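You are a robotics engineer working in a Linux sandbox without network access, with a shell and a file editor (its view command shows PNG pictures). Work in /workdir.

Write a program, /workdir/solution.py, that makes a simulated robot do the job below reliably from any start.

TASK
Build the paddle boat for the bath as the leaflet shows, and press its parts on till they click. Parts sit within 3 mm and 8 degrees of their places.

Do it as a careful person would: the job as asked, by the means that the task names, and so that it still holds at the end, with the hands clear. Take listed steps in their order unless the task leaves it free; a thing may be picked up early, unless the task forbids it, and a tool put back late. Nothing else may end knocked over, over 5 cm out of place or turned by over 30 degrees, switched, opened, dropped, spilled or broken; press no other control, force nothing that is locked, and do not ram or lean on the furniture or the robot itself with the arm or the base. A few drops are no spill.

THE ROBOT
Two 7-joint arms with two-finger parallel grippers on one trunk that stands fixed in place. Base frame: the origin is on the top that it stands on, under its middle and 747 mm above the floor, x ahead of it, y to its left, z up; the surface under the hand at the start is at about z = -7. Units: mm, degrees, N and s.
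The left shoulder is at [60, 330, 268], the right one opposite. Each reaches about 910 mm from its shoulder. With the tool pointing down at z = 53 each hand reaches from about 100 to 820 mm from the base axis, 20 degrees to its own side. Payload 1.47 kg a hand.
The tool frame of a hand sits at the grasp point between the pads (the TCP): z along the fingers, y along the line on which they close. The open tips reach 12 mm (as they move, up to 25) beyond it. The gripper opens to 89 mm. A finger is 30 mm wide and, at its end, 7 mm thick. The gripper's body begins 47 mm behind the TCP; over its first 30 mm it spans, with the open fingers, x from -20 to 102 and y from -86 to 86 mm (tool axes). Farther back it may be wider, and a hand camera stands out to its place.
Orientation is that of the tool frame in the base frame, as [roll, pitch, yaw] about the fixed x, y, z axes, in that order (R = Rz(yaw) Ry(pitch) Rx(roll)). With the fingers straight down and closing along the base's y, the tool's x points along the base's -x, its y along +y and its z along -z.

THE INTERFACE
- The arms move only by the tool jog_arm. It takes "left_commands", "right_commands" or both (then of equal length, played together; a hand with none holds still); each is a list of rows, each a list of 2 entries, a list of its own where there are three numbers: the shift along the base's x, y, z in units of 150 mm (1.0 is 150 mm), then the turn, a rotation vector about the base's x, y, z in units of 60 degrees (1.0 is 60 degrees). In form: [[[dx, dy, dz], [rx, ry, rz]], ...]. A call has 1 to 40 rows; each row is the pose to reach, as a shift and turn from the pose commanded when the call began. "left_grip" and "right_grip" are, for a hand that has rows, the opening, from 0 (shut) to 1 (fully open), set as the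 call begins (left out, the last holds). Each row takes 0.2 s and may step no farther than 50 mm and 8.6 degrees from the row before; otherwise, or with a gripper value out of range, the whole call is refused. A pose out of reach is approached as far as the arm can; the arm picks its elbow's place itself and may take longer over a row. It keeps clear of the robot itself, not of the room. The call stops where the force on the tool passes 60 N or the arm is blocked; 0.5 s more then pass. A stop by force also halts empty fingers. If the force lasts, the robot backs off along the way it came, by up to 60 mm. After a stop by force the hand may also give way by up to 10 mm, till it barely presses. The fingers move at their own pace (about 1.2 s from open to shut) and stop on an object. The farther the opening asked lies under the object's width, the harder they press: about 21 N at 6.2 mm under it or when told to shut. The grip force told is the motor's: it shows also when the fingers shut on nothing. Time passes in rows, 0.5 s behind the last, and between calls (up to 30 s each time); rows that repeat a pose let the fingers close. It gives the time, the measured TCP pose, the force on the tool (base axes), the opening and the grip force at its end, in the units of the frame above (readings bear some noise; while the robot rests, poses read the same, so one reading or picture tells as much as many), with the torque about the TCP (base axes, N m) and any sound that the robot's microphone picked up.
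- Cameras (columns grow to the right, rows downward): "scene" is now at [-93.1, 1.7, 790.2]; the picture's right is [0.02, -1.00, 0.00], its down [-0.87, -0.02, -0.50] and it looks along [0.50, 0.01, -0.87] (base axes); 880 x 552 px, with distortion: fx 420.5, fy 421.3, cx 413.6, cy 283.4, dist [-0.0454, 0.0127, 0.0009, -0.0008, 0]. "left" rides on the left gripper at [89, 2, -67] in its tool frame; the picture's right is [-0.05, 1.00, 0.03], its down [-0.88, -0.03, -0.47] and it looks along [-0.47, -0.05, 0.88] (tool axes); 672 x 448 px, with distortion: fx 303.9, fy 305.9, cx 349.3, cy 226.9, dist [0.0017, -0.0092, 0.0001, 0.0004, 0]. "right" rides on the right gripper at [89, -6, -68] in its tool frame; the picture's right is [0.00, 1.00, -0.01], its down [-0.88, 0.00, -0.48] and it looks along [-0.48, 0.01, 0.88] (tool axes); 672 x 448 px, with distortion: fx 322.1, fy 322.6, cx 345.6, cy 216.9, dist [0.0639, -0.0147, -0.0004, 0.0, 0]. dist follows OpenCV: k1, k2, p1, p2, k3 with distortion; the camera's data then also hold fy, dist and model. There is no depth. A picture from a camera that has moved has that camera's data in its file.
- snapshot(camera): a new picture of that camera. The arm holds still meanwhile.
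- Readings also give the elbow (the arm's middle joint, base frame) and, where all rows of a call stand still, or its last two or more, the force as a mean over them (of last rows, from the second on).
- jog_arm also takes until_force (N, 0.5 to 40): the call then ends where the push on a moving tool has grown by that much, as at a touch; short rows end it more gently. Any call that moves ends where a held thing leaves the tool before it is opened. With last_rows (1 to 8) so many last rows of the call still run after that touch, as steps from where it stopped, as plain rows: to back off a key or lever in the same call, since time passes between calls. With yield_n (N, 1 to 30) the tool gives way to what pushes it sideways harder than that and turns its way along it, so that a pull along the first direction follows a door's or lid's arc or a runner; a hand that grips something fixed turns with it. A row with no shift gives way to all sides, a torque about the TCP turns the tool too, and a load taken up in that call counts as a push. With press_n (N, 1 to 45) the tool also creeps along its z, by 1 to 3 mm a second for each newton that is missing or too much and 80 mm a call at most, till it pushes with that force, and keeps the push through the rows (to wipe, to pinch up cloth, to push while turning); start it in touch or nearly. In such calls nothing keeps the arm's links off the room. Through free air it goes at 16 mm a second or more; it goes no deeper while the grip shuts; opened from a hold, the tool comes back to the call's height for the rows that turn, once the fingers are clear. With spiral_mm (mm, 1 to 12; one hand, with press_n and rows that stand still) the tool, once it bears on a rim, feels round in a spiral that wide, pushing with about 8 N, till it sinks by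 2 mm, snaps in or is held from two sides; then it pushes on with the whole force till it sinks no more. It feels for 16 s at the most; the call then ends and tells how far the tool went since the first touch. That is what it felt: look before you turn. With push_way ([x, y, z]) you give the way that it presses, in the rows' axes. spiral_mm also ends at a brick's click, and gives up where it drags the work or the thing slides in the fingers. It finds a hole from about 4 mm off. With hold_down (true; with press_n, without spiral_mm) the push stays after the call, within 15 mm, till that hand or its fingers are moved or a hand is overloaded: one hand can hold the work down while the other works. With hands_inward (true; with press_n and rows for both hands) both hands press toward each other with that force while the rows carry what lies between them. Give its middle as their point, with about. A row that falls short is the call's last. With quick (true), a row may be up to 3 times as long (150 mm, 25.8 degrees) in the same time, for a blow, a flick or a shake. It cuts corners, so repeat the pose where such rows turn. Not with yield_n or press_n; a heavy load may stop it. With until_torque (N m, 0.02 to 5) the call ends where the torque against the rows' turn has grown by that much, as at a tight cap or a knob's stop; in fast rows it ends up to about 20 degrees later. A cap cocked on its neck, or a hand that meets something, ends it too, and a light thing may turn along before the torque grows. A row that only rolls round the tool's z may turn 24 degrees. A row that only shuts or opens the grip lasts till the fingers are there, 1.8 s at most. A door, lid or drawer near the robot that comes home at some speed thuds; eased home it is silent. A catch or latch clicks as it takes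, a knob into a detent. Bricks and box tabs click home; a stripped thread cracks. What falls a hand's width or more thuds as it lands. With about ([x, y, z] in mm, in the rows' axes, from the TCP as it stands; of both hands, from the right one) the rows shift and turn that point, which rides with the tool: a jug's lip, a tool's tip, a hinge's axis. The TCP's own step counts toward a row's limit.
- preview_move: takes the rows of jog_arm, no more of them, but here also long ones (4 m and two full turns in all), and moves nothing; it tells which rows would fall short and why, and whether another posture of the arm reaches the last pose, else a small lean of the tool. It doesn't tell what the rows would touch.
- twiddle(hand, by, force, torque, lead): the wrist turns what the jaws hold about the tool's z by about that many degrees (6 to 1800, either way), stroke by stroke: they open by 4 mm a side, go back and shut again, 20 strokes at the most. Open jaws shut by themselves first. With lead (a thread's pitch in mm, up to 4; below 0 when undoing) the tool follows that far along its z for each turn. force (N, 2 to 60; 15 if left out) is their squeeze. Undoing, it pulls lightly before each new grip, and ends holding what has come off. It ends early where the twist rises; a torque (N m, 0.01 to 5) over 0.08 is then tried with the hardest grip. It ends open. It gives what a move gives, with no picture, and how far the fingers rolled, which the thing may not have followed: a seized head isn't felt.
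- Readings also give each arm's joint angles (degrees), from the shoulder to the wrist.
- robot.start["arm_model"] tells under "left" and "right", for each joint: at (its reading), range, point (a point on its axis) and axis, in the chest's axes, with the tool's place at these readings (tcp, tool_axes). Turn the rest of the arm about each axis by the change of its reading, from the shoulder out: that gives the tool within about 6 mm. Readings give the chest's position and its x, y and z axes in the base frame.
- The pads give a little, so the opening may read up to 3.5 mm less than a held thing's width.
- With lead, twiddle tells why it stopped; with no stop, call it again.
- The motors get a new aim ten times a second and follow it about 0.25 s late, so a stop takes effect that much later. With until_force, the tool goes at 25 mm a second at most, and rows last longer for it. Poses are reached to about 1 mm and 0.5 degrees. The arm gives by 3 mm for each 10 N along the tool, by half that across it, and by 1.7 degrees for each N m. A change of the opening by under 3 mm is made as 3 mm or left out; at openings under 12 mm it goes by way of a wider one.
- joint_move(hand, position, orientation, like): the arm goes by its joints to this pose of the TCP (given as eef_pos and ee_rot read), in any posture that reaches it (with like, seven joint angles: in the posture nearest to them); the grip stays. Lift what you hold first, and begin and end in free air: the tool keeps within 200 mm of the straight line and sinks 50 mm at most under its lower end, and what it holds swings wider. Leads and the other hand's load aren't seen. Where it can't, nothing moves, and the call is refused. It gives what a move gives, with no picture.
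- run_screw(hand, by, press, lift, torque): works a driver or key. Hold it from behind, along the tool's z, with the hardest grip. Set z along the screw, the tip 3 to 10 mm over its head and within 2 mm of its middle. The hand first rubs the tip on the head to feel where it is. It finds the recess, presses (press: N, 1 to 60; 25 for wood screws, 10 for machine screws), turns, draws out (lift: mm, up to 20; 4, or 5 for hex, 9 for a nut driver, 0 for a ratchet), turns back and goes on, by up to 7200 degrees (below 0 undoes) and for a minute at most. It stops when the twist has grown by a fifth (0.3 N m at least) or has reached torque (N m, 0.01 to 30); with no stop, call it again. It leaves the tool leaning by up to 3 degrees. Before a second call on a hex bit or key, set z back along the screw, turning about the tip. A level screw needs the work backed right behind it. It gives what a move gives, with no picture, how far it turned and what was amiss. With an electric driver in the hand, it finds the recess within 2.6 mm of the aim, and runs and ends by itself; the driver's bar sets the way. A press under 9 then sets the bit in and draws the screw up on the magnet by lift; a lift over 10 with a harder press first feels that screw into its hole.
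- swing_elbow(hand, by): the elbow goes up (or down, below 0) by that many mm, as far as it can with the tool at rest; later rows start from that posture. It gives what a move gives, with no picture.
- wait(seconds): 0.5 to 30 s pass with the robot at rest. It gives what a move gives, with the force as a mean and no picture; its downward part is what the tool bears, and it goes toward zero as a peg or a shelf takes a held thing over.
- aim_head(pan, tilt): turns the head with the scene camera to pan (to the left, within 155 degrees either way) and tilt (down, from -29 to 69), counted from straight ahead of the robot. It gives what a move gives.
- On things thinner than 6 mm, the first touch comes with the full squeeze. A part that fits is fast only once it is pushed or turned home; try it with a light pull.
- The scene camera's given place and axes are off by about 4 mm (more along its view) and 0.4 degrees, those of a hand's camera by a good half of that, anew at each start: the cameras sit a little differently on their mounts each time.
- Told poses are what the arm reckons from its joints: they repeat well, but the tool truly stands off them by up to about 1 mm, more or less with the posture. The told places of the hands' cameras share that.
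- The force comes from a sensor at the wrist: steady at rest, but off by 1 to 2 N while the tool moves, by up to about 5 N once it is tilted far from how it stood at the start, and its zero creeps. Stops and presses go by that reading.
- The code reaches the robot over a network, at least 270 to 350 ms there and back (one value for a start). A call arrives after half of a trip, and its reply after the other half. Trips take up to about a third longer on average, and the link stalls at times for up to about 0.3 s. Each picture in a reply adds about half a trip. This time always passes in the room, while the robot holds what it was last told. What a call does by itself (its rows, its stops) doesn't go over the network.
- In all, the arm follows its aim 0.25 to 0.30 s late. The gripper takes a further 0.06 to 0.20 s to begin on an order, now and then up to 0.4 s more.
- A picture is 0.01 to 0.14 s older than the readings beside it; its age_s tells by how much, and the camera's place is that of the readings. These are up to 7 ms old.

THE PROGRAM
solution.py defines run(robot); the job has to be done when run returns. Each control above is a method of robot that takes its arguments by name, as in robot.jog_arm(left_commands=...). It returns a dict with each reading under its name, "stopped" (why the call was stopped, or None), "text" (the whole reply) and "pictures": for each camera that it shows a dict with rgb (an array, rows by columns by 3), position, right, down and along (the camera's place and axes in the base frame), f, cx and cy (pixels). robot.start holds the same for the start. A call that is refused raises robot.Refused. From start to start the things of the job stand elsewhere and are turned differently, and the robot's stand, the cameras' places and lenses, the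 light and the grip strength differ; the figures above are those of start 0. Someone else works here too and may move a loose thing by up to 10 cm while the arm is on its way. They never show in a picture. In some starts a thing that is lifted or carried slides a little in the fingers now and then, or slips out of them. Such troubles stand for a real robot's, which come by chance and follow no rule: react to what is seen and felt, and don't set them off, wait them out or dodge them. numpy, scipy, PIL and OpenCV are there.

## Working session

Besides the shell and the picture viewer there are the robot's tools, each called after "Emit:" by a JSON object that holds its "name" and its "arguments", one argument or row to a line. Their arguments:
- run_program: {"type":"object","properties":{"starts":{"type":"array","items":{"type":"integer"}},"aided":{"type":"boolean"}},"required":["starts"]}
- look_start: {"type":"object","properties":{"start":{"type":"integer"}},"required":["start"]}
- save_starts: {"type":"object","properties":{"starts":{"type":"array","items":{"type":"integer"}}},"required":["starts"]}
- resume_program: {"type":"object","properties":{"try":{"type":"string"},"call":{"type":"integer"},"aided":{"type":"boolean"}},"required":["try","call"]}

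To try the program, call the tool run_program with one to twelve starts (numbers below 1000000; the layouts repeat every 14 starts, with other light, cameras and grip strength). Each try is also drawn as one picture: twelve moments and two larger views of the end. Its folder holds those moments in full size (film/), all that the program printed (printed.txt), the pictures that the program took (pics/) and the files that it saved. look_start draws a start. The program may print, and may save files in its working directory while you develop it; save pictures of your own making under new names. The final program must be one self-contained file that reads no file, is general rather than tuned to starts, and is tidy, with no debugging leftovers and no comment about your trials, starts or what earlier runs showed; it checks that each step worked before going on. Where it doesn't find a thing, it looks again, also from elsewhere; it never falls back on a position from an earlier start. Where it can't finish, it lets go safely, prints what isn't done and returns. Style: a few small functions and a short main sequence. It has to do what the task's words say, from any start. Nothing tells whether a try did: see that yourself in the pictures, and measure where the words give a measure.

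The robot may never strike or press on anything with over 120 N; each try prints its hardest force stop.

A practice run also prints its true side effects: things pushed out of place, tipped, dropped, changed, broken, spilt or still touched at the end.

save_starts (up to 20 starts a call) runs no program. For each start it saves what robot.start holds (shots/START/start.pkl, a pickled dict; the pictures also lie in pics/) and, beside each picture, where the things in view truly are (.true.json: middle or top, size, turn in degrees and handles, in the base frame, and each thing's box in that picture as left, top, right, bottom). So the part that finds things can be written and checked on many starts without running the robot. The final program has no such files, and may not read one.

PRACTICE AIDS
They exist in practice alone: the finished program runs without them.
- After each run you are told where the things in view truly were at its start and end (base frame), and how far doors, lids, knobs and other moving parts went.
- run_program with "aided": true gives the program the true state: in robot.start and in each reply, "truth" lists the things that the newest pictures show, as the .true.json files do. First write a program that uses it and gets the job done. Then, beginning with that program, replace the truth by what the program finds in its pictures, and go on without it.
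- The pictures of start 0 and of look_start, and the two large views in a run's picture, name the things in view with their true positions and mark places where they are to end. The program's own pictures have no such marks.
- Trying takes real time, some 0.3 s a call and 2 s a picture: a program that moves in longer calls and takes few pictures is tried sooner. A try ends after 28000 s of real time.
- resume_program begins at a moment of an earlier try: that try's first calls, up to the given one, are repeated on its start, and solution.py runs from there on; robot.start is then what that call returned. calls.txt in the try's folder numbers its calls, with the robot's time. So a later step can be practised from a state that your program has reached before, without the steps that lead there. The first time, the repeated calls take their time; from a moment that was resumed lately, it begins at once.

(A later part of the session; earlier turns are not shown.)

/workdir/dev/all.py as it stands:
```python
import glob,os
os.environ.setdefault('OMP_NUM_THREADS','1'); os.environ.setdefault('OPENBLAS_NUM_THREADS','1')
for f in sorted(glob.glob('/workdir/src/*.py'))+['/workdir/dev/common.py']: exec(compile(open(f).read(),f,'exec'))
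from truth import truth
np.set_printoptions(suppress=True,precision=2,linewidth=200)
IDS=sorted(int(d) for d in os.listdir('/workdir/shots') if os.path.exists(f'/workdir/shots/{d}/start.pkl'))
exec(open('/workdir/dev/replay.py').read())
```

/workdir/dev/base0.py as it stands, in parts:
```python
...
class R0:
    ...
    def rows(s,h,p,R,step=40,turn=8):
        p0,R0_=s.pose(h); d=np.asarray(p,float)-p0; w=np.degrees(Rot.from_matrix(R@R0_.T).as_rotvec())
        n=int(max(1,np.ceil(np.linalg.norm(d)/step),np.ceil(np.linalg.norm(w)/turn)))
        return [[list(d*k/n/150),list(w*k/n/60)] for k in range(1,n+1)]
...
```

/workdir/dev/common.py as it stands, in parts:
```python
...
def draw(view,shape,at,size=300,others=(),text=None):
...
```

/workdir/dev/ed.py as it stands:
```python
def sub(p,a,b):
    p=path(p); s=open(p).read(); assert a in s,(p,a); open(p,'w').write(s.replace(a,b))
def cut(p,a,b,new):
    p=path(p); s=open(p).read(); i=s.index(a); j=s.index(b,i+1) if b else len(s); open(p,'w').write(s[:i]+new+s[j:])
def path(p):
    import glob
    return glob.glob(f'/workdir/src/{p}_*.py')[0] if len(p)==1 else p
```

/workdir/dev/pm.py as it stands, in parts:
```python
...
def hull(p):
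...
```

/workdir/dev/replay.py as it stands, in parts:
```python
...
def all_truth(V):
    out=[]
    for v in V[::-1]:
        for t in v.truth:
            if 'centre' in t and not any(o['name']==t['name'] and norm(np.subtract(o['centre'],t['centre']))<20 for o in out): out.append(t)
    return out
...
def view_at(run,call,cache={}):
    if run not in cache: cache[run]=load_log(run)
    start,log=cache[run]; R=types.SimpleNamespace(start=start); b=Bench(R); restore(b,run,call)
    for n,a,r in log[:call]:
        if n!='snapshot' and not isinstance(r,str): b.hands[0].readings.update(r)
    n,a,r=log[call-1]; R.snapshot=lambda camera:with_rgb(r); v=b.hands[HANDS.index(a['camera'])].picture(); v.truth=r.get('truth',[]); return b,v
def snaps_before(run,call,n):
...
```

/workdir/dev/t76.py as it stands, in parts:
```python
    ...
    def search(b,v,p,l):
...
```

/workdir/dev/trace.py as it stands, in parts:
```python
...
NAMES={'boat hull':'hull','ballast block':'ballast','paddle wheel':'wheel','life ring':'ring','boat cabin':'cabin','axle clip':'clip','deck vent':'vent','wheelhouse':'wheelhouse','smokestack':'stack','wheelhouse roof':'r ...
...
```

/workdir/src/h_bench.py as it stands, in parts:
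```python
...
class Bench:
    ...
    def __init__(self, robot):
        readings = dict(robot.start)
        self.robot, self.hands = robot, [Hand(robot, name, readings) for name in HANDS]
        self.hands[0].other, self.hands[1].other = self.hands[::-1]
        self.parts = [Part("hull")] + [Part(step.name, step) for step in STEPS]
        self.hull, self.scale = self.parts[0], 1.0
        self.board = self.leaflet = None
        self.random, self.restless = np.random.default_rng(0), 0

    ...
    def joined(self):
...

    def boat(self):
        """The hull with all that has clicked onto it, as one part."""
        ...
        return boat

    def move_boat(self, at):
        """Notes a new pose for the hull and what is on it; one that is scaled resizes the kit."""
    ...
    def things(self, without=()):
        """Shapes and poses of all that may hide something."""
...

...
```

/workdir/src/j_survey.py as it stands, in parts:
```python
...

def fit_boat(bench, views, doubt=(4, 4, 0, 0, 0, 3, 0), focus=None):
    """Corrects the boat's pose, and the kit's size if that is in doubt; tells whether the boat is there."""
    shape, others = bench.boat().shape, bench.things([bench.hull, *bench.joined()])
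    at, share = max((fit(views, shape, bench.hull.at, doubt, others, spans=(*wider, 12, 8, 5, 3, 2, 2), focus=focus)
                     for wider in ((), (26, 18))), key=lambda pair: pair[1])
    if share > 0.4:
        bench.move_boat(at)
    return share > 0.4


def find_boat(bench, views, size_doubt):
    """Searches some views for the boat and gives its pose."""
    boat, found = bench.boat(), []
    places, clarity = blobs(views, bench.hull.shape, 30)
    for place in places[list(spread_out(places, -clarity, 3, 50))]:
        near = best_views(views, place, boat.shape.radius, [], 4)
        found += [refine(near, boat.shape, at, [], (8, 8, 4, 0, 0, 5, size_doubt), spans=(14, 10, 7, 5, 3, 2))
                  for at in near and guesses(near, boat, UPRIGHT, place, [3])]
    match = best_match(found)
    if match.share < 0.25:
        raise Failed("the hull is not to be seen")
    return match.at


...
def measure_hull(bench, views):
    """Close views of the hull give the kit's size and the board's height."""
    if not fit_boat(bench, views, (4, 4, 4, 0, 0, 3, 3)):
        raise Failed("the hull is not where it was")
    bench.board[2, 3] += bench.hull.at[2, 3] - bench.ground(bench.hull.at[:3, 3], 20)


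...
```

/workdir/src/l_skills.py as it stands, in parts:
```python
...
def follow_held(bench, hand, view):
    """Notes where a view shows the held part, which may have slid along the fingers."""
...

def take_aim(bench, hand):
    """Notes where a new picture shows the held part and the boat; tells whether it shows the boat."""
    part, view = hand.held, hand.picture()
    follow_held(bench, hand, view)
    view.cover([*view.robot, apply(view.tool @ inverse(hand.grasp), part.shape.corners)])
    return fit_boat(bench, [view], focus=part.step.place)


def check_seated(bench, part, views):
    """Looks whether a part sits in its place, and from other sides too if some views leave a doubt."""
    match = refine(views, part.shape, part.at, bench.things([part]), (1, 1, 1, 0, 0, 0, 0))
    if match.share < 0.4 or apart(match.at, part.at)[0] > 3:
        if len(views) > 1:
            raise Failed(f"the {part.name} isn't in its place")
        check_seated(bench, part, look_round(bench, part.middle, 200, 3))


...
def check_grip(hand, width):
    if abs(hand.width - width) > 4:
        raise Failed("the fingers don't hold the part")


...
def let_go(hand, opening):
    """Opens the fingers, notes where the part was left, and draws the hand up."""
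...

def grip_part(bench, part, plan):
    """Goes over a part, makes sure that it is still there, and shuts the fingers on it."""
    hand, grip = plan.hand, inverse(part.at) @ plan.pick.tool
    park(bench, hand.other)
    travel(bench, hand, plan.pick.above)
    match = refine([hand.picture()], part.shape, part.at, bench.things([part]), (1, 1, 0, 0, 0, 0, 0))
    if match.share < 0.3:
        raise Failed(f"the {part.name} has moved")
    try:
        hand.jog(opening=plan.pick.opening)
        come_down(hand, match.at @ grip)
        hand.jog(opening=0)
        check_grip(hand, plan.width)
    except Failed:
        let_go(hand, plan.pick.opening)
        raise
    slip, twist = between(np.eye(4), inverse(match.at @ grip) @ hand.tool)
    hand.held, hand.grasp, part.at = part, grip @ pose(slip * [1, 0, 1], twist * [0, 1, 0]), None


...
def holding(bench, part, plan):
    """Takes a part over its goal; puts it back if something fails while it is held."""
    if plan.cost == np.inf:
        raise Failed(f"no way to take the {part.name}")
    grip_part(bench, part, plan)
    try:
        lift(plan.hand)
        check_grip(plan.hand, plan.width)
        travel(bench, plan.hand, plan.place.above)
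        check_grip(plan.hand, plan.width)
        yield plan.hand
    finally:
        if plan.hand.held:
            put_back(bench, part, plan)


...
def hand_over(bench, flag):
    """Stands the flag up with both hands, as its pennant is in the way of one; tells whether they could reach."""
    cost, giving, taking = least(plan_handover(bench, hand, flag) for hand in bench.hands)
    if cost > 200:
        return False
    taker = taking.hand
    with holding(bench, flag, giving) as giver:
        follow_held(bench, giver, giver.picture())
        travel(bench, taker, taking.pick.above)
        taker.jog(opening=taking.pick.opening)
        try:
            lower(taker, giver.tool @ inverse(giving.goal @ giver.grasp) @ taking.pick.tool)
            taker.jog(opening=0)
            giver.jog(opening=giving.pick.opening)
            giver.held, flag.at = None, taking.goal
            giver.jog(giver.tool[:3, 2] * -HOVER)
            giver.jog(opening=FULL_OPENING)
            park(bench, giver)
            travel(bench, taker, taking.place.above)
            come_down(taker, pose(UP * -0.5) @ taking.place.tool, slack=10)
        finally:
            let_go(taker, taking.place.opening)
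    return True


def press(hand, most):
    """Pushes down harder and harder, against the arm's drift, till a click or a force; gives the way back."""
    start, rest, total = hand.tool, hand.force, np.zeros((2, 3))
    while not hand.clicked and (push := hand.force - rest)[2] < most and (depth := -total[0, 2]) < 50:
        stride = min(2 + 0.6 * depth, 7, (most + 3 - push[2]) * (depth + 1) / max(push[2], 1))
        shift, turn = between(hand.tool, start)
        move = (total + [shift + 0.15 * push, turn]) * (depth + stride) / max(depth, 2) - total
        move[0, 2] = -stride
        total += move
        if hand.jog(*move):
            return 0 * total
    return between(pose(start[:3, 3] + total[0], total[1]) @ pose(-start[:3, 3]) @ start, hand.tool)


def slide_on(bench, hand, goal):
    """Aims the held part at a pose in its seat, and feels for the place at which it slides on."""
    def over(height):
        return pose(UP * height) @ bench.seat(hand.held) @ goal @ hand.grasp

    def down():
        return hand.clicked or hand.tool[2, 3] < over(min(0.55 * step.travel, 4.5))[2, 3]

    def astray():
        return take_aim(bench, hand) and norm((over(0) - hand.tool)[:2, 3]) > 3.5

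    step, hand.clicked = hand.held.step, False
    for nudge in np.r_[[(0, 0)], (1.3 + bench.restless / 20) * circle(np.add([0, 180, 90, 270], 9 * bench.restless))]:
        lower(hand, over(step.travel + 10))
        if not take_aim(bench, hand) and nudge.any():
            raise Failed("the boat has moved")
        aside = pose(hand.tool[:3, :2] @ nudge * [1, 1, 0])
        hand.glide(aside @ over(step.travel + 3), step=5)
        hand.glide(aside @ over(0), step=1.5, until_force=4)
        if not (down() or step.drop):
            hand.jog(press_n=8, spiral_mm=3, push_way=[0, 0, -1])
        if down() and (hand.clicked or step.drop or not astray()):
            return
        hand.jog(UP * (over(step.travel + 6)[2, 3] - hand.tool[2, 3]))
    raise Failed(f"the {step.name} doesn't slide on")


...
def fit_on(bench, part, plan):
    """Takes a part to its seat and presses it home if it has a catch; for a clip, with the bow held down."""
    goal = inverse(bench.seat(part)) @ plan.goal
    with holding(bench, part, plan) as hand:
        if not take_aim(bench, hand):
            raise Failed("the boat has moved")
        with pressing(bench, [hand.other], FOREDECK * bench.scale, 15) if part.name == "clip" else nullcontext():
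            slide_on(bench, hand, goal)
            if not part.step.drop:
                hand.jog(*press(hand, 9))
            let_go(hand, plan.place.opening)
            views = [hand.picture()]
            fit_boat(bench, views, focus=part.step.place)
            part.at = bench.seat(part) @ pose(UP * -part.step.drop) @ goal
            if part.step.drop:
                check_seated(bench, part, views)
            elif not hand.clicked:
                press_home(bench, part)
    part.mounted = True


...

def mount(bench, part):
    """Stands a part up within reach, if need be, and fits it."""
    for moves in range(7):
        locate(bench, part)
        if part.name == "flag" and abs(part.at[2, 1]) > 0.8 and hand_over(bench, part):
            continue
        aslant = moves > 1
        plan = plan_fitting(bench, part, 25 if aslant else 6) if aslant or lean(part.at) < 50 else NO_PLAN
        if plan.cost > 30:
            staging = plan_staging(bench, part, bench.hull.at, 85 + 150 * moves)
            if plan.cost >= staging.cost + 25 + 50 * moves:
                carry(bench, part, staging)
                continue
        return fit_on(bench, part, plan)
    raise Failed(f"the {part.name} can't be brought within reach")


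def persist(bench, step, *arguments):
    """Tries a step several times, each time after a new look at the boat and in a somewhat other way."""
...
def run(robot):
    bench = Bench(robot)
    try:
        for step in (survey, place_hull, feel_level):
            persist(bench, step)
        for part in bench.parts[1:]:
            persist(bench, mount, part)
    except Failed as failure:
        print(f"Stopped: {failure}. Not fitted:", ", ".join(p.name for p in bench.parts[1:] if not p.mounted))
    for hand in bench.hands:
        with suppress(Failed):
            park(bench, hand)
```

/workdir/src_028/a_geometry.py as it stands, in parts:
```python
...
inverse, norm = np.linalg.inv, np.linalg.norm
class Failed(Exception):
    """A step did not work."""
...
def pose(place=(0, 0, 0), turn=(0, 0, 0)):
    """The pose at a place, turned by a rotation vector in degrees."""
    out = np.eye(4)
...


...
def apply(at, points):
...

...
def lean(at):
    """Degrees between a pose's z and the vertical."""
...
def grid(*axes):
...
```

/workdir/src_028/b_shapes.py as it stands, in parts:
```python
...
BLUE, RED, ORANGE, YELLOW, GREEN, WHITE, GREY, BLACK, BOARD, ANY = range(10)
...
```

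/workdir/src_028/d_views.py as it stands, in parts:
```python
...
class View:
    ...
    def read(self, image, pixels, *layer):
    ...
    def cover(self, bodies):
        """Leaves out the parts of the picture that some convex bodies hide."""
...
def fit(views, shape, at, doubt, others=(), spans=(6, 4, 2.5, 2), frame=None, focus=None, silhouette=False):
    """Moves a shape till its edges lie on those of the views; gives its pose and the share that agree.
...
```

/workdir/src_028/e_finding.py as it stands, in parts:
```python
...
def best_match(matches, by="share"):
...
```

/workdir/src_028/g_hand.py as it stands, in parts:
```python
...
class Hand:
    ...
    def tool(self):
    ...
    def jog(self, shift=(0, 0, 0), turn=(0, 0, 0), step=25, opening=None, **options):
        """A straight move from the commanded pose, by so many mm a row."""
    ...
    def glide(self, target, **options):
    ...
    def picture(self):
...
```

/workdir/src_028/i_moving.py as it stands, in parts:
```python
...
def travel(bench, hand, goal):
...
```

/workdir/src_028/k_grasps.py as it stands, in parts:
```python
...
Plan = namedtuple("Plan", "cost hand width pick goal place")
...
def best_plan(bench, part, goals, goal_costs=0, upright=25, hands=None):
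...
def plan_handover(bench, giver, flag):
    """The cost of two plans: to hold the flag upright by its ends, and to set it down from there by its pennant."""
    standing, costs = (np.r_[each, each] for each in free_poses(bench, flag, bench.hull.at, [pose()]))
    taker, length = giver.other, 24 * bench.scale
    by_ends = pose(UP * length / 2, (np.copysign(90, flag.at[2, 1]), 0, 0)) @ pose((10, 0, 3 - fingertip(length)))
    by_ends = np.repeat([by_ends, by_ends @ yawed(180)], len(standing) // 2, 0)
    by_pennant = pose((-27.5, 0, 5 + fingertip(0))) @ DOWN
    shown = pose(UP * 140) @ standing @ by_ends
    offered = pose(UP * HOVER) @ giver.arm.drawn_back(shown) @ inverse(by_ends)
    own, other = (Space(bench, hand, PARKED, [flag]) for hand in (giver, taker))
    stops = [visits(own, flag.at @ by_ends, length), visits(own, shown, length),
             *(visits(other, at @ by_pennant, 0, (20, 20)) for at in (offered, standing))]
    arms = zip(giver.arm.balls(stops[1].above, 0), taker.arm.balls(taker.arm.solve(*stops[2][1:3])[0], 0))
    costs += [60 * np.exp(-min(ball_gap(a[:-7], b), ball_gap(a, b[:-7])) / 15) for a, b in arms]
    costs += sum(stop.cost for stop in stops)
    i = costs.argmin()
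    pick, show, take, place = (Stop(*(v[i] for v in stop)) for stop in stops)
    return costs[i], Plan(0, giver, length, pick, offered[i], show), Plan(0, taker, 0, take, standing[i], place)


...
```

```bash
cd /workdir && cat > dev/t78.py <<'E'
# close-up fits of the boat: candidates from several spans, against the truth
exec(open('dev/all.py').read())
import re
for run in sys.argv[1:]:
    L=open(f'runs/{run}/trace.txt').read().split('\n'); prev=None
    for k,l in enumerate(L):
        if '    aim ' in l:
            call=int(l.split()[0]); name=L[k-2].split()[2]; b,v=view_at(run,call)
            t=[t for t in v.truth if t['name']=='boat hull']
            if not t: continue
            def errs(line): return np.array(re.search(r'err \[(.*?)\]',line).group(1).split(),float)
            # the pose before this fit: replay the noted moves since the checkpoint
            j=max(i for i in range(k) if 'CHECKPOINT' in L[i]); at=b.hull.at
            for line in L[j:k-1]:
                if 'fit_boat' in line:
                    d,r=[np.array(x.split(),float) for x in re.findall(r'\[([^\],]*)\]',line)[:2]]; at=pose(at[:3,3]+d,r)@pose(-at[:3,3])@at
            b.move_boat(at); p=next(p for p in b.parts[1:] if not p.mounted)
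            tp=min([t for t in v.truth if NAMES.get(t['name'])==name] or [None],key=lambda t:0 if t is None else norm(t['centre']-v.tool[:3,3]))
            if tp is None: continue
            seat=b.seat(p); held=pose(tp['centre']-apply(seat,p.shape.middle))@seat
            v.cover([*v.robot,apply(held,p.shape.corners)]); p.at=None
            shape,others=b.boat().shape,b.things([b.hull,*b.joined()]); out=[]
            for spans in ((4,3,2,2),(12,8,5,3,2,2),(26,18,12,8,5,3,2,2)):
                a,s=fit([v],shape,at,(4,4,0,0,0,3,0),others,spans=spans,focus=p.step.place)
                pl=np.multiply(p.step.place,b.scale)
                out.append(f"{s:.2f} m{norm(apply(a,pl)-apply(at,pl)):.1f} e{norm((apply(a,b.hull.shape.middle)-t[0]['centre'])[:2]):.1f}")
            print(run,call,name,' | '.join(out),flush=True)
E
timeout 500 python3 dev/t78.py 027_start40 027_start38 027_start33 027_start43 027_start48 027_start39; cat /tmp/a.txt
```

```text
027_start40 117 ballast 0.70 m0.3 e0.8 | 0.70 m0.3 e0.8 | 0.70 m0.3 e0.8
027_start40 143 cabin 0.63 m0.8 e0.2 | 0.55 m2.7 e2.0 | 0.56 m3.2 e2.5
027_start40 149 cabin 0.37 m2.7 e4.8 | 0.35 m3.3 e7.6 | 0.36 m3.6 e7.9
027_start40 185 cabin 0.58 m1.3 e0.9 | 0.52 m2.8 e2.4 | 0.52 m2.9 e2.5
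027_start40 191 cabin 0.38 m1.5 e8.8 | 0.39 m2.4 e9.8 | 0.39 m2.7 e10.0
027_start40 230 cabin 0.74 m0.3 e0.7 | 0.73 m0.4 e0.7 | 0.69 m0.5 e0.7
027_start40 268 wheel 0.75 m0.2 e0.6 | 0.75 m0.2 e0.6 | 0.75 m0.2 e0.6
027_start40 324 clip 0.51 m0.4 e0.6 | 0.51 m0.4 e0.7 | 0.51 m0.4 e0.7
027_start40 388 clip 0.57 m0.3 e0.5 | 0.57 m0.3 e0.5 | 0.57 m0.3 e0.5
027_start40 442 vent 0.64 m0.2 e0.5 | 0.64 m0.2 e0.5 | 0.64 m0.2 e0.5
027_start40 483 vent 0.60 m0.1 e0.2 | 0.60 m0.1 e0.2 | 0.60 m0.1 e0.2
027_start40 523 vent 0.65 m0.3 e0.3 | 0.65 m0.3 e0.3 | 0.65 m0.3 e0.3
027_start40 592 vent 0.60 m0.4 e0.3 | 0.60 m0.4 e0.3 | 0.60 m0.4 e0.3
027_start40 724 stack 0.73 m0.2 e0.9 | 0.73 m0.2 e0.9 | 0.73 m0.2 e0.9
027_start40 767 wheelhouse 0.75 m0.4 e0.6 | 0.75 m0.4 e0.6 | 0.75 m0.4 e0.6
027_start40 809 wheelhouse 0.76 m0.0 e1.1 | 0.76 m0.0 e1.1 | 0.76 m0.0 e1.1
027_start40 854 ring 0.70 m0.3 e0.5 | 0.70 m0.3 e0.5 | 0.70 m0.3 e0.5
027_start40 877 crown 0.67 m0.5 e0.8 | 0.67 m0.5 e0.7 | 0.67 m0.5 e0.7
027_start40 921 roof 0.66 m0.4 e0.5 | 0.66 m0.4 e0.5 | 0.66 m0.4 e0.5
027_start40 1001 duck 0.59 m0.2 e0.7 | 0.59 m0.3 e0.7 | 0.59 m0.2 e0.7
027_start40 1070 mast 0.67 m0.3 e1.4 | 0.67 m0.3 e1.4 | 0.67 m0.3 e1.4
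027_start40 1157 flag 0.73 m0.1 e0.6 | 0.73 m0.1 e0.6 | 0.73 m0.1 e0.6
027_start38 187 ballast 0.69 m0.0 e0.8 | 0.69 m0.0 e0.8 | 0.69 m0.0 e0.8
027_start38 210 cabin 0.65 m0.3 e0.8 | 0.65 m0.3 e0.8 | 0.52 m2.2 e2.0
027_start38 250 wheel 0.72 m0.1 e0.4 | 0.72 m0.1 e0.4 | 0.72 m0.1 e0.4
027_start38 283 clip 0.12 m1.0 e2.8 | 0.18 m2.6 e1.0 | 0.18 m2.8 e2.6
027_start38 383 clip 0.45 m0.9 e1.5 | 0.45 m1.0 e1.5 | 0.45 m1.0 e1.6
027_start33 211 ballast 0.59 m0.2 e0.4 | 0.59 m0.3 e0.4 | 0.59 m0.2 e0.4
027_start33 235 cabin 0.57 m0.4 e0.2 | 0.57 m0.4 e0.2 | 0.45 m2.6 e2.5
027_start33 267 wheel 0.69 m0.4 e0.3 | 0.70 m0.4 e0.3 | 0.69 m0.4 e0.3
027_start33 299 clip 0.64 m0.2 e0.5 | 0.64 m0.1 e0.5 | 0.64 m0.1 e0.5
027_start33 356 clip 0.59 m0.1 e0.6 | 0.59 m0.1 e0.6 | 0.59 m0.1 e0.6
027_start33 424 vent 0.68 m0.3 e0.8 | 0.68 m0.3 e0.8 | 0.68 m0.3 e0.8
027_start33 494 vent 0.47 m0.6 e0.5 | 0.47 m0.6 e0.5 | 0.47 m0.6 e0.5
027_start33 552 stack 0.70 m0.4 e0.5 | 0.70 m0.4 e0.5 | 0.70 m0.4 e0.5
027_start33 579 wheelhouse 0.70 m0.6 e0.7 | 0.70 m0.6 e0.7 | 0.70 m0.6 e0.7
027_start33 617 ring 0.79 m0.1 e0.5 | 0.79 m0.1 e0.5 | 0.79 m0.1 e0.5
027_start33 642 crown 0.77 m0.4 e0.6 | 0.77 m0.4 e0.6 | 0.77 m0.4 e0.6
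027_start33 673 roof 0.76 m0.3 e0.7 | 0.76 m0.3 e0.7 | 0.76 m0.3 e0.7
027_start33 755 duck 0.63 m0.1 e0.8 | 0.63 m0.1 e0.8 | 0.64 m0.1 e0.8
027_start33 783 mast 0.77 m0.4 e0.2 | 0.77 m0.4 e0.2 | 0.77 m0.4 e0.2
027_start33 868 flag 0.73 m0.5 e1.1 | 0.73 m0.5 e1.1 | 0.73 m0.5 e1.1
027_start43 220 ballast 0.63 m0.2 e1.2 | 0.63 m0.2 e1.2 | 0.63 m0.2 e1.2
027_start43 243 cabin 0.68 m0.1 e0.3 | 0.68 m0.1 e0.3 | 0.68 m0.1 e0.3
027_start43 286 wheel 0.66 m0.4 e0.5 | 0.66 m0.4 e0.5 | 0.66 m0.4 e0.5
027_start43 319 clip 0.72 m0.9 e1.0 | 0.72 m0.9 e1.0 | 0.72 m0.9 e1.0
027_start43 361 clip 0.59 m0.9 e0.4 | 0.58 m0.9 e0.4 | 0.58 m0.9 e0.4
027_start43 391 vent 0.66 m0.2 e0.9 | 0.66 m0.2 e0.9 | 0.66 m0.2 e0.9
027_start43 436 vent 0.69 m0.6 e0.8 | 0.69 m0.6 e0.8 | 0.69 m0.6 e0.8
027_start43 495 vent 0.65 m0.2 e0.9 | 0.65 m0.2 e0.9 | 0.65 m0.2 e0.9
027_start43 556 stack 0.70 m0.3 e1.0 | 0.70 m0.3 e1.0 | 0.70 m0.3 e1.0
027_start43 599 wheelhouse 0.70 m0.4 e0.9 | 0.70 m0.4 e0.9 | 0.70 m0.4 e0.9
027_start43 625 ring 0.77 m0.0 e0.8 | 0.77 m0.0 e0.8 | 0.77 m0.0 e0.8
027_start43 650 crown 0.70 m0.1 e0.8 | 0.70 m0.2 e0.8 | 0.70 m0.1 e0.8
027_start43 691 roof 0.63 m0.2 e1.3 | 0.64 m0.2 e1.3 | 0.64 m0.2 e1.3
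027_start43 742 duck 0.70 m0.1 e1.1 | 0.70 m0.1 e1.1 | 0.70 m0.1 e1.0
027_start43 804 mast 0.79 m0.4 e0.5 | 0.79 m0.4 e0.5 | 0.80 m0.4 e0.5
027_start43 879 flag 0.67 m0.2 e0.6 | 0.67 m0.2 e0.6 | 0.67 m0.2 e0.6
027_start48 320 ballast 0.68 m0.4 e1.1 | 0.68 m0.4 e1.1 | 0.68 m0.5 e1.1
027_start48 388 cabin 0.72 m0.3 e0.3 | 0.62 m1.4 e1.4 | 0.60 m1.6 e1.6
027_start48 432 wheel 0.65 m0.1 e0.4 | 0.65 m0.1 e0.3 | 0.65 m0.1 e0.3
027_start48 466 clip 0.53 m1.3 e1.3 | 0.53 m1.4 e1.3 | 0.53 m1.4 e1.3
027_start48 609 clip 0.66 m0.9 e0.7 | 0.65 m0.9 e0.7 | 0.65 m0.9 e0.7
027_start48 683 vent 0.61 m0.4 e1.2 | 0.61 m0.4 e1.1 | 0.61 m0.4 e1.2
027_start48 780 vent 0.65 m0.2 e0.4 | 0.65 m0.2 e0.4 | 0.65 m0.2 e0.4
027_start48 859 stack 0.72 m0.4 e0.4 | 0.72 m0.4 e0.4 | 0.72 m0.4 e0.4
027_start48 930 wheelhouse 0.72 m0.1 e0.6 | 0.72 m0.1 e0.6 | 0.72 m0.1 e0.6
027_start48 957 ring 0.78 m0.1 e0.2 | 0.78 m0.1 e0.2 | 0.78 m0.1 e0.2
027_start48 987 crown 0.69 m0.1 e0.5 | 0.69 m0.1 e0.5 | 0.69 m0.1 e0.5
027_start48 1018 roof 0.73 m0.3 e0.9 | 0.73 m0.3 e0.9 | 0.73 m0.3 e0.9
027_start48 1066 duck 0.65 m0.1 e0.6 | 0.65 m0.1 e0.6 | 0.65 m0.1 e0.6
027_start48 1126 mast 0.74 m0.5 e0.0 | 0.74 m0.5 e0.0 | 0.74 m0.5 e0.0
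027_start48 1330 flag 0.58 m0.4 e1.3 | 0.63 m0.4 e1.3 | 0.61 m0.4 e1.3
027_start39 132 ballast 0.66 m0.1 e1.2 | 0.66 m0.1 e1.2 | 0.66 m0.1 e1.2
027_start39 157 cabin 0.73 m0.3 e1.0 | 0.73 m0.4 e1.0 | 0.73 m0.4 e1.0
027_start39 198 wheel 0.63 m0.3 e0.4 | 0.63 m0.3 e0.4 | 0.63 m0.3 e0.4
027_start39 237 clip 0.65 m1.9 e1.6 | 0.65 m1.9 e1.6 | 0.65 m1.9 e1.6
027_start39 289 clip 0.63 m0.4 e0.3 | 0.62 m0.4 e0.3 | 0.62 m0.4 e0.3
027_start39 364 vent 0.57 m0.2 e1.1 | 0.57 m0.2 e1.1 | 0.57 m0.2 e1.1
027_start39 429 vent 0.60 m0.2 e0.5 | 0.60 m0.2 e0.5 | 0.60 m0.2 e0.5
027_start39 491 stack 0.74 m0.3 e0.9 | 0.74 m0.3 e0.9 | 0.74 m0.3 e0.9
027_start39 533 wheelhouse 0.71 m0.1 e0.5 | 0.71 m0.1 e0.5 | 0.71 m0.1 e0.5
027_start39 563 ring 0.66 m0.4 e0.9 | 0.66 m0.4 e0.9 | 0.66 m0.4 e0.9
027_start39 568 ring 0.65 m0.5 e0.8 | 0.65 m0.5 e0.8 | 0.65 m0.5 e0.8
027_start39 573 ring 0.65 m0.3 e0.9 | 0.65 m0.3 e0.9 | 0.65 m0.3 e0.9
027_start39 597 crown 0.69 m0.3 e0.6 | 0.69 m0.3 e0.6 | 0.69 m0.3 e0.6
027_start39 668 roof 0.71 m0.2 e1.0 | 0.70 m0.2 e1.0 | 0.71 m0.2 e1.0
027_start39 729 duck 0.53 m0.5 e1.1 | 0.53 m0.5 e1.1 | 0.53 m0.5 e1.1
027_start39 778 mast 0.69 m0.4 e0.6 | 0.69 m0.4 e0.7 | 0.40 m4.9 e4.2
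027_start39 860 flag 0.66 m0.5 e1.5 | 0.66 m0.5 e1.5 | 0.66 m0.5 e1.5
```

```bash
cd /workdir && python3 - <<'E'
exec(open('dev/ed.py').read())
cut('j','def fit_boat','def find_boat','''def fit_boat(bench, views, doubt=(4, 4, 0, 0, 0, 3, 0), focus=None, needed=0.0):
    """Corrects the boat's pose, and the kit's size if that is in doubt; tells whether the boat showed clearly."""
    shape, others, spans = bench.boat().shape, bench.things([bench.hull, *bench.joined()]), (26, 18, 12, 8, 4, 3, 2, 2)
    at, share = max((fit(views, shape, bench.hull.at, doubt, others, spans[k:], focus=focus) for k in (0, 2, 4)),
                    key=lambda pair: pair[1])
    if share < needed:
        raise Failed("the boat has moved")
    if share > 0.4:
        bench.move_boat(at)
    return share > 0.4


''')
sub('j','''    if not fit_boat(bench, views, (4, 4, 4, 0, 0, 3, 3)):
        raise Failed("the hull is not where it was")
''','''    fit_boat(bench, views, (4, 4, 4, 0, 0, 3, 3), needed=0.4)
''')
cut('l','def take_aim','def check_seated','''def take_aim(bench, hand, needed):
    """Notes where a new picture shows the held part and the boat; tells whether the boat showed clearly."""
    part, view = hand.held, hand.picture()
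    follow_held(bench, hand, view)
    view.cover([*view.robot, apply(view.tool @ inverse(hand.grasp), part.shape.corners)])
    return fit_boat(bench, [view], focus=part.step.place, needed=needed)


''')
sub('l','return take_aim(bench, hand) and','return take_aim(bench, hand, 0.25) and')
sub('l','''        if not take_aim(bench, hand) and nudge.any():
            raise Failed("the boat has moved")
''','''        take_aim(bench, hand, 0.4 if nudge.any() else 0.3)
''')
sub('l','''        if not take_aim(bench, hand):
            raise Failed("the boat has moved")
''','''        take_aim(bench, hand, 0.4)
''')
sub('l','''        if hand.jog(*move):
            return 0 * total
''','''        if hand.jog(*move):
            return 0 * total
        if not hand.clicked and hand.tool[2, 3] < start[2, 3] - 9:
            raise Failed("the push finds no hold")
''')
E
grep -h -A1 "fit_boat 0\.[0-3]" runs/02[2-7]_*/trace.txt | cut -c1-120 | grep -B1 "astray\|aim" | head -40; cat /tmp/a.txt
```

```text
267    fit_boat 0.37 [36, 37] [0. 0. 0.] [0. 0. 0.] err [-7.7 -2.4  0.5] lean 0/0
267    aim [206.9  86.9  81. ] False
--
273    fit_boat 0.37 [31, 37] [0. 0. 0.] [0. 0. 0.] err [-10.7  -1.4   0.5] lean 0/0
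273    aim [206.9  86.8  80.9] False
--
279    fit_boat 0.20 [13, 20] [0. 0. 0.] [0. 0. 0.] err [-9.7 -0.4  0.5] lean 0/0
279    aim [206.9  86.9  80.9] False
--
285    fit_boat 0.17 [16, 17] [0. 0. 0.] [0. 0. 0.] err [-8.7  0.6  0.5] lean 0/0
285    aim [206.8  86.9  80.9] False
--
291    fit_boat 0.15 [14, 15] [0. 0. 0.] [0. 0. 0.] err [-12.7   1.6   0.5] lean 0/0
291    aim [206.9  86.8  80.9] False
--
297    fit_boat 0.14 [14, 13] [0. 0. 0.] [0. 0. 0.] err [-13.7   3.6   0.5] lean 0/0
297    aim [206.8  86.9  80.9] False
--
303    fit_boat 0.15 [15, 14] [0. 0. 0.] [0. 0. 0.] err [-16.7   4.6   0.5] lean 0/0
303    aim [206.9  86.9  80.9] False
--
484    fit_boat 0.12 [12, 11] [0. 0. 0.] [0. 0. 0.] err [-5.4  4.7 -4.5] lean 0/4
484    astray [-0.5 -2.8 -1.1] False
--
272    fit_boat 0.39 [39, 39] [0. 0. 0.] [0. 0. 0.] err [-0.4 -0.   0.4] lean 0/0
272    astray [ 0.4 -0.1 -0.4] False
--
347    fit_boat 0.32 [32, 32] [0. 0. 0.] [0. 0. 0.] err [-0.8  0.1  0.4] lean 0/0
347    aim [326.4  12.5  73.8] False
--
455    fit_boat 0.39 [39, 39] [0. 0. 0.] [0. 0. 0.] err [ 0.3 -1.1  1.6] lean 0/0
455    astray [ 0.2 -0.4 -2.2] False
--
283    fit_boat 0.19 [19, 19] [0. 0. 0.] [0. 0. 0.] err [-3.   1.2  0.6] lean 0/0
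283    aim [338.8  64.2  77.7] False
--
286    fit_boat 0.10 [10, 8] [0. 0. 0.] [0. 0. 0.] err [-7.   1.2  0.6] lean 0/0
286    astray [ 0.4  0.2 -0.4] False
--
149    fit_boat 0.37 [37, 37] [0. 0. 0.] [0. 0. 0.] err [ 2.  -5.3 -0. ] lean 0/0
028_start32 171s [] weak ['wheelhouse0.51', 'ballast0.49', 'duck0.53'] again ['ballast0.57']
```

```bash
cd /workdir && python3 - <<'E'
import re,glob
# how far the tool sinks in each press
for f in sorted(glob.glob('runs/027_*/trace.txt')):
    out=[]; z0=None; name=''; last=None
    for l in open(f):
        if 'CHECKPOINT' in l: name=l.split()[2]
        m=re.search(r'-> \[(.*?)\] F',l)
        if m and ' jog ' in l:
            z=float(m.group(1).split()[2])
            if '[ 0.  0. -2.]' in l:
                if z0 is not None: out.append(f'{n0[:4]}{z0-last:.0f}')
                z0=z; n0=name
            if z0 is not None and 'snap' not in l or '[ 0.  0. -2.]' in l: last=z
        elif z0 is not None: out.append(f'{n0[:4]}{z0-last:.0f}'); z0=None
    print(f,' '.join(out))
E
```

```text
runs/027_start30/trace.txt hull0 cabi0 cabi0
runs/027_start33/trace.txt hull0 cabi0 clip-30 clip0 clip1 clip-30 clip1 clip1 vent0 vent0 vent0 whee0 whee0 crow0 roof0 roof0 duck0 mast0 mast0 flag0
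runs/027_start38/trace.txt hull0 cabi0 cabi0 clip-29 clip39 clip35 clip34 clip-29 clip0 clip2 clip-34 clip-34 clip-33 clip-34 clip-38 clip-36
runs/027_start39/trace.txt hull0 cabi0 cabi0 clip-27 clip0 clip-31 clip0 vent0 vent1 vent0 vent0 stac0 stac0 whee0 crow0 roof0 roof1 mast0 flag1
runs/027_start40/trace.txt hull0 cabi1 cabi0 clip-26 clip-28 vent0 vent1 vent0 vent1 stac0 stac0 whee0 whee0 crow0 crow0 duck0 duck0 mast0 mast0 flag0
runs/027_start43/trace.txt hull0 cabi0 cabi0 clip-32 clip0 clip-33 vent0 vent0 vent0 vent1 stac-0 stac0 crow0 crow0 roof0 duck0 duck0 mast0 flag0
runs/027_start46/trace.txt 
runs/027_start48/trace.txt hull0 cabi0 cabi0 clip-32 clip0 clip1 clip-28 clip0 clip2 vent0 stac0 stac0 whee0 roof0 duck0 duck0 mast0 mast0 flag0
```

```bash
cd /workdir && ps aux | grep "dev/t" | head; f=$(grep -l "267    fit_boat 0.37" runs/02*/trace.txt); echo $f; grep -B14 -A3 "267    fit_boat 0.37" $f | cut -c1-170
```

```text
agent    10441  0.0  0.0   4320  2680 ?        S    06:47   0:00 grep dev/t
runs/022_start25/trace.txt
254      jog r [ -1.2   1.  -58.9] [-0.1 -0.2 -0.2] -> [209.1  78.1  97.4] F [-0.2  0.   0.2] 27.3  
255    follow_held clip 0.76 [-0.  -0.   0.1] [-0. -0. -0.] err [ 0.1 -0.5 -0.1] lean 0/179
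255    fit_boat 0.59 [59, 59] [0.  0.2 0. ] [-0.  -0.  -0.2] err [-1.7  0.2  0.5] lean 0/0
255    aim [208.5  78.9  81.4] True
257      jog r [-0.2  0.  -8.1] [0.2 0.2 0.2] -> [208.5  79.3  86.5] F [-0.1 -0.4  0.7] 27.3  stopped in row 6 (right hand): the force
258 SPIRAL [208.   82.8  85.8] [-2.4 -1.2  8.4] 17.5  ''
260      jog r [ 0.3 -2.   8.6] [-0.2  0.   0.3] -> [208.6  79.9  97.9] F [0.1 0.1 0.1] 27.3  
261    follow_held clip 0.77 [-0.7  0.  -0.1] [ 0.  0. -0.] err [ 0.2 -0.7 -0.9] lean 0/179
261    fit_boat 0.51 [32, 51] [ 5.1 -0.6  0. ] [ 0.  -0.  -4.6] err [-1.7 -0.4  0.5] lean 0/0
261    aim [207.1  86.7  81.2] True
263      jog r [ 0.   0.1 -8.6] [ 0.1  0.2 -0.1] -> [205.9  87.4  85.8] F [-0.4  0.   0.8] 27.3  stopped in row 6 (right hand): the force
264 SPIRAL [206.8  91.3  85.2] [-2.   0.6  7.1] 17.600000000000023  ''
266      jog r [-0.2 -2.6  8.1] [-0.3  0.3  0.3] -> [207.   87.4  97.6] F [-0.3  0.1  0.3] 27.6  
267    follow_held clip 0.80 [-0.2  0.  -0.2] [0. 0. 0.] err [ 0.5 -1.  -0.6] lean 0/179
267    fit_boat 0.37 [36, 37] [0. 0. 0.] [0. 0. 0.] err [-7.7 -2.4  0.5] lean 0/0
267    aim [206.9  86.9  81. ] False
269      jog r [-0.1  0.9 -9. ] [ 0.1 -0.  -0.2] -> [208.   86.7  85.3] F [-0.1 -0.1  0.7] 27.6  stopped in row 7 (right hand): the force
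270 SPIRAL [207.9  90.8  85.2] [-2.2  0.2  7.4] 17.699999999999932  ''
```

```bash
cd /workdir && python3 - <<'E'
exec(open('dev/ed.py').read())
sub('l','''    if abs(hand.width - width) > 4:''','''    if abs(hand.width - width) > min(4, 0.7 * width):''')
sub('l','''            taker.jog(opening=0)
''','''            taker.jog(opening=0)
            check_grip(taker, taking.width)
''')
sub('l','''            travel(bench, taker, taking.place.above)
''','''            travel(bench, taker, taking.place.above)
            check_grip(taker, taking.width)
''')
sub('k','Plan(0, taker, 0, take','Plan(0, taker, 2.6, take')
sub('k','''    costs += sum(stop.cost for stop in stops)
''','''    costs += sum(stop.cost for stop in stops) + bench.restless * bench.random.random(len(costs))
''')
sub('l','''def mount(bench, part):
    """Stands a part up within reach, if need be, and fits it."""
''','''def wheel_slide(bench):
    """Looks how far the fitted wheel has slid along its axle."""
    wheel, views = bench.wheel, look_round(bench, bench.wheel.middle, 200, 2)
    fit_boat(bench, views, focus=wheel.step.place, needed=0.4)
    axle = bench.seat(wheel) @ pose(wheel.shape.middle)
    match = best_match(refine(views, wheel.shape, axle @ pose((0, slide, 0), (0, spin, 0)) @ pose(-wheel.shape.middle),
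                              bench.things([wheel]), (1, 3, 1, 0, 15, 0, 0), frame=axle)
                       for slide, spin in grid([-5, -2.5, 0, 2.5, 5], [-20, 0, 20]))
    if match.share < 0.35:
        raise Failed("the wheel isn't in its place")
    wheel.at = match.at
    return (inverse(axle) @ wheel.at)[1, 3]


def centre_wheel(bench):
    """Draws the wheel back to the middle between its bearings if it has slid aside."""
    for _ in range(4):
        if abs(slide := wheel_slide(bench)) < 1.8:
            return
        plan = best_plan(bench, bench.wheel, [bench.wheel.at @ pose((0, -slide, 0))])
        grip_part(bench, bench.wheel, plan)
        plan.hand.glide(plan.goal @ plan.hand.grasp, step=1.5, until_force=6)
        let_go(plan.hand, plan.place.opening)
    raise Failed("the wheel doesn't stay in the middle")


def mount(bench, part):
    """Stands a part up within reach, if need be, and fits it."""
    if part.name == "clip":
        centre_wheel(bench)
''')
sub('l','''    if plan.cost == np.inf:
        raise Failed(f"no way to take the {part.name}")
    grip_part(bench, part, plan)
    try:''','''    grip_part(bench, part, plan)
    try:''')
sub('l','''    hand, grip = plan.hand, inverse(part.at)''','''    if plan.cost == np.inf:
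        raise Failed(f"no way to take the {part.name}")
    hand, grip = plan.hand, inverse(part.at)''')
sub('l','''            persist(bench, mount, part)
''','''            persist(bench, mount, part)
        persist(bench, centre_wheel)
''')
sub('h','''        self.hull, self.scale = self.parts[0], 1.0
''','''        self.hull, self.wheel = (part for part in self.parts if part.name in ("hull", "wheel"))
        self.scale = 1.0
''')
E
cat > dev/t79.py <<'E'
# wheel slide from recorded pairs of views of the boat, and plans to draw it back
exec(open('dev/all.py').read())
for run in sys.argv[1:]:
    L=open(f'runs/{run}/trace.txt').read().split('\n'); on=False
    for k,l in enumerate(L):
        if 'CHECKPOINT clip' in l: on=True
        if on and 'CHECKPOINT' in l and 'fit_boat' in L[k-1] and L[k-1].split()[0]==l.split()[0]:
            call=int(l.split()[0]); vs=[view_at(run,c)[1] for c in snaps_before(run,call,2)]; b=view_at(run,call)[0]
            look_round=lambda *a:vs; _r=refine; S=[]
            def refine(*a,**k):
                r=_r(*a,**k); S.append(r.share); return r
            t0=time.time()
            try: s=wheel_slide(b)
            except Failed as e: s=np.nan
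            refine=_r; t1=time.time(); T=all_truth(vs); w=[t for t in T if t['name']=='paddle wheel'][0]; h=[t for t in T if t['name']=='boat hull'][0]
            true=apply(inverse(b.hull.at),np.array(w['centre'],float))[1]
            b.wheel.at=b.wheel.at@pose((0,3-s,0)) if abs(s)<3 else b.wheel.at
            plan=best_plan(b,b.wheel,[b.wheel.at@pose((0,-(3 if abs(s)<3 else s),0))])
            print(run,l,f'share {max(S):.2f} slide {s:.1f} true~{true:.1f} {t1-t0:.0f}s plan {plan.cost:.0f}',plan.hand and (round(lean(-plan.pick.tool)),round(plan.pick.opening-plan.width)),f'{time.time()-t1:.0f}s',flush=True)
E
timeout 550 python3 dev/t79.py 027_start38 027_start40 027_start48; cat /tmp/a.txt
```

```text
027_start38 350 CHECKPOINT clip share 0.68 slide -5.0 true~-4.6 2s plan 10 (2, 16) 1s
027_start38 454 CHECKPOINT clip share 0.69 slide -5.3 true~-4.8 2s plan 88 (2, 16) 1s
027_start38 504 CHECKPOINT clip share 0.66 slide -5.3 true~-4.7 2s plan 74 (2, 16) 1s
027_start38 553 CHECKPOINT clip share 0.68 slide -5.4 true~-4.3 2s plan 92 (2, 16) 1s
027_start38 602 CHECKPOINT clip share 0.68 slide -5.5 true~-4.9 2s plan 80 (2, 16) 1s
027_start38 679 CHECKPOINT clip share 0.70 slide -6.0 true~-6.0 2s plan 90 (2, 16) 1s
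027_start40 459 CHECKPOINT vent share 0.58 slide 0.3 true~0.3 2s plan 57 (63, 16) 1s
027_start40 500 CHECKPOINT vent share 0.66 slide -0.1 true~-0.0 2s plan 57 (63, 16) 1s
027_start40 641 CHECKPOINT stack share 0.68 slide -1.8 true~-1.7 2s plan 57 (63, 16) 1s
027_start40 673 CHECKPOINT stack share 0.67 slide -1.8 true~-1.8 2s plan 54 (3, 16) 1s
027_start40 784 CHECKPOINT wheelhouse share 0.68 slide -1.8 true~-1.4 3s plan 54 (2, 16) 1s
027_start40 930 CHECKPOINT duck share 0.60 slide -1.8 true~-1.6 2s plan 63 (67, 16) 1s
027_start48 692 CHECKPOINT vent share 0.40 slide -2.0 true~-1.5 2s plan 78 (0, 16) 1s
027_start48 750 CHECKPOINT vent share 0.68 slide -1.8 true~-1.4 3s plan 46 (0, 16) 1s
027_start48 792 CHECKPOINT stack share 0.68 slide -1.8 true~-2.1 2s plan 55 (0, 16) 1s
028_start32 171s [] weak ['wheelhouse0.51', 'ballast0.49', 'duck0.53'] again ['ballast0.57']
027_start46 200s ['ballast [-2.3 -0.2  3.5] L7/0', 'clip [-0.3  1.   1.3] L88/0'] weak ['cabin0.45', 'wheelhouse0.49', 'ballast0.52'] again ['cabin0.70', 'wheelhouse0.67', 'duck0.58']
028_start0 74s ['wheel [-0.5 -0.5 -1.5] L0/180'] weak [] again []
028_start1 72s [] weak [] again []/workdir/src/h_bench.py:146: RuntimeWarning: invalid value encountered in cast
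  return tuple(np.int32(np.clip(v - low + 0.5, 0, size - 1)) for v, low, size in
Traceback (most recent call last):
  File "/workdir/dev/t79.py", line 18, in <module>
    plan=best_plan(b,b.wheel,[b.wheel.at@pose((0,-(3 if abs(s)<3 else s),0))])
  File "/workdir/src/k_grasps.py", line 94, in best_plan
    best = least([best, plan_with(bench, hand, part, hold, np.array(goals), goal_costs, upright)])
                        ~~~~~~~~~^^^^^^^^^^^^^^^^^^^^^^^^^^^^^^^^^^^^^^^^^^^^^^^^^^^^^^^^^^^^^^^
  File "/workdir/src/k_grasps.py", line 81, in plan_with
    best, cost = cheapest(pairs.ravel(), lambda some: visits(
                 ~~~~~~~~^^^^^^^^^^^^^^^^^^^^^^^^^^^^^^^^^^^^
  File "/workdir/src/i_moving.py", line 24, in cheapest
    totals = costs[some] + extra(some)
                           ~~~~~^^^^^^
  File "/workdir/src/k_grasps.py", line 81, in <lambda>
    best, cost = cheapest(pairs.ravel(), lambda some: visits(
                                                      ~~~~~~^
  File "/workdir/src/k_grasps.py", line 53, in visits
    free = np.flatnonzero(space.hand_gaps(tools, hands[0], slice(1))[:, 0] > -0.5)
                          ~~~~~~~~~~~~~~~^^^^^^^^^^^^^^^^^^^^^^^^^^^
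  File "/workdir/src/h_bench.py", line 168, in hand_gaps
    gaps.append([(z - heights.take(cells)).min(1) for heights in self.maps[levels]])
                      ~~~~~~~~~~~~^^^^^^^
IndexError: index -2147483648 is out of bounds for axis 0 with size 2800000
```

```bash
cd /workdir && sed -i 's/wheel_slide(bench)) < 1.8/wheel_slide(bench)) < 2.2/' src/l_skills.py && python3 - <<'E'
s=open('dev/t79.py').read()
s=s.replace("except Failed as e: s=np.nan","except Failed as e: s=0; print(e); S.append(0)")
s=s.replace("            b.wheel.at=b.wheel.at@pose","            if max(S)<0.5: rows.append(np.hstack([draw(v,b.wheel.shape,b.wheel.at,400,b.things([b.wheel])) for v in vs]+[cv2.resize(cv2.cvtColor(v.colours[YELLOW],8),(400,400)) for v in vs]))\n            b.wheel.at=b.wheel.at@pose")
s=s.replace("for run in","rows=[]\nfor run in")+"if rows: cv2.imwrite('v/a.png',np.vstack(rows))\n"
open('dev/t79.py','w').write(s)
E
timeout 550 python3 dev/t79.py 027_start48 027_start33 027_start39 027_start43
```

```text
027_start48 692 CHECKPOINT vent share 0.40 slide -2.0 true~-1.5 2s plan 78 (0, 16) 1s
027_start48 750 CHECKPOINT vent share 0.68 slide -1.8 true~-1.4 2s plan 46 (0, 16) 1s
027_start48 792 CHECKPOINT stack share 0.68 slide -1.8 true~-2.1 2s plan 55 (0, 16) 1s
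the wheel isn't in its place
027_start48 941 CHECKPOINT ring share 0.00 slide 0.0 true~-2.8 1s plan 56 (0, 16) 1s
027_start48 996 CHECKPOINT roof share 0.37 slide -1.7 true~-1.5 4s plan 61 (0, 16) 1s
027_start48 1029 CHECKPOINT duck share 0.66 slide -1.9 true~-1.9 3s plan 74 (0, 16) 1s
027_start48 1209 CHECKPOINT flag share 0.66 slide -2.2 true~-2.5 3s plan 83 (59, 16) 1s
027_start33 435 CHECKPOINT vent share 0.68 slide -1.1 true~-0.8 2s plan 99 (0, 16) 1s
027_start33 561 CHECKPOINT wheelhouse share 0.64 slide -0.5 true~-0.9 2s plan 74 (0, 16) 1s
027_start33 655 CHECKPOINT roof share 0.59 slide 0.0 true~-0.7 3s plan 109 (0, 16) 13s
027_start33 766 CHECKPOINT mast share 0.60 slide 0.2 true~-0.1 2s plan 49 (0, 16) 1s
the wheel isn't in its place
027_start39 545 CHECKPOINT ring share 0.00 slide 0.0 true~1.7 1s plan 49 (0, 16) 1s
the boat has moved
027_start39 608 CHECKPOINT roof share 0.00 slide 0.0 true~1.3 2s plan 49 (0, 16) 1s
027_start39 644 CHECKPOINT roof share 0.58 slide 0.6 true~1.4 3s plan 42 (0, 16) 1s
027_start39 738 CHECKPOINT mast share 0.63 slide 1.4 true~1.4 2s plan 48 (0, 16) 1s
027_start39 789 CHECKPOINT flag share 0.53 slide 2.2 true~0.2 2s plan 59 (1, 16) 1s
027_start43 409 CHECKPOINT vent share 0.71 slide 0.5 true~0.7 2s plan 40 (0, 16) 1s
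027_start43 608 CHECKPOINT ring share 0.51 slide 0.7 true~1.0 3s plan 44 (1, 16) 1s
027_start43 703 CHECKPOINT duck share 0.70 slide 0.7 true~1.5 2s plan 47 (1, 16) 1s
027_start43 815 CHECKPOINT flag share 0.58 slide 1.3 true~1.7 2s plan 49 (0, 16) 1s
```

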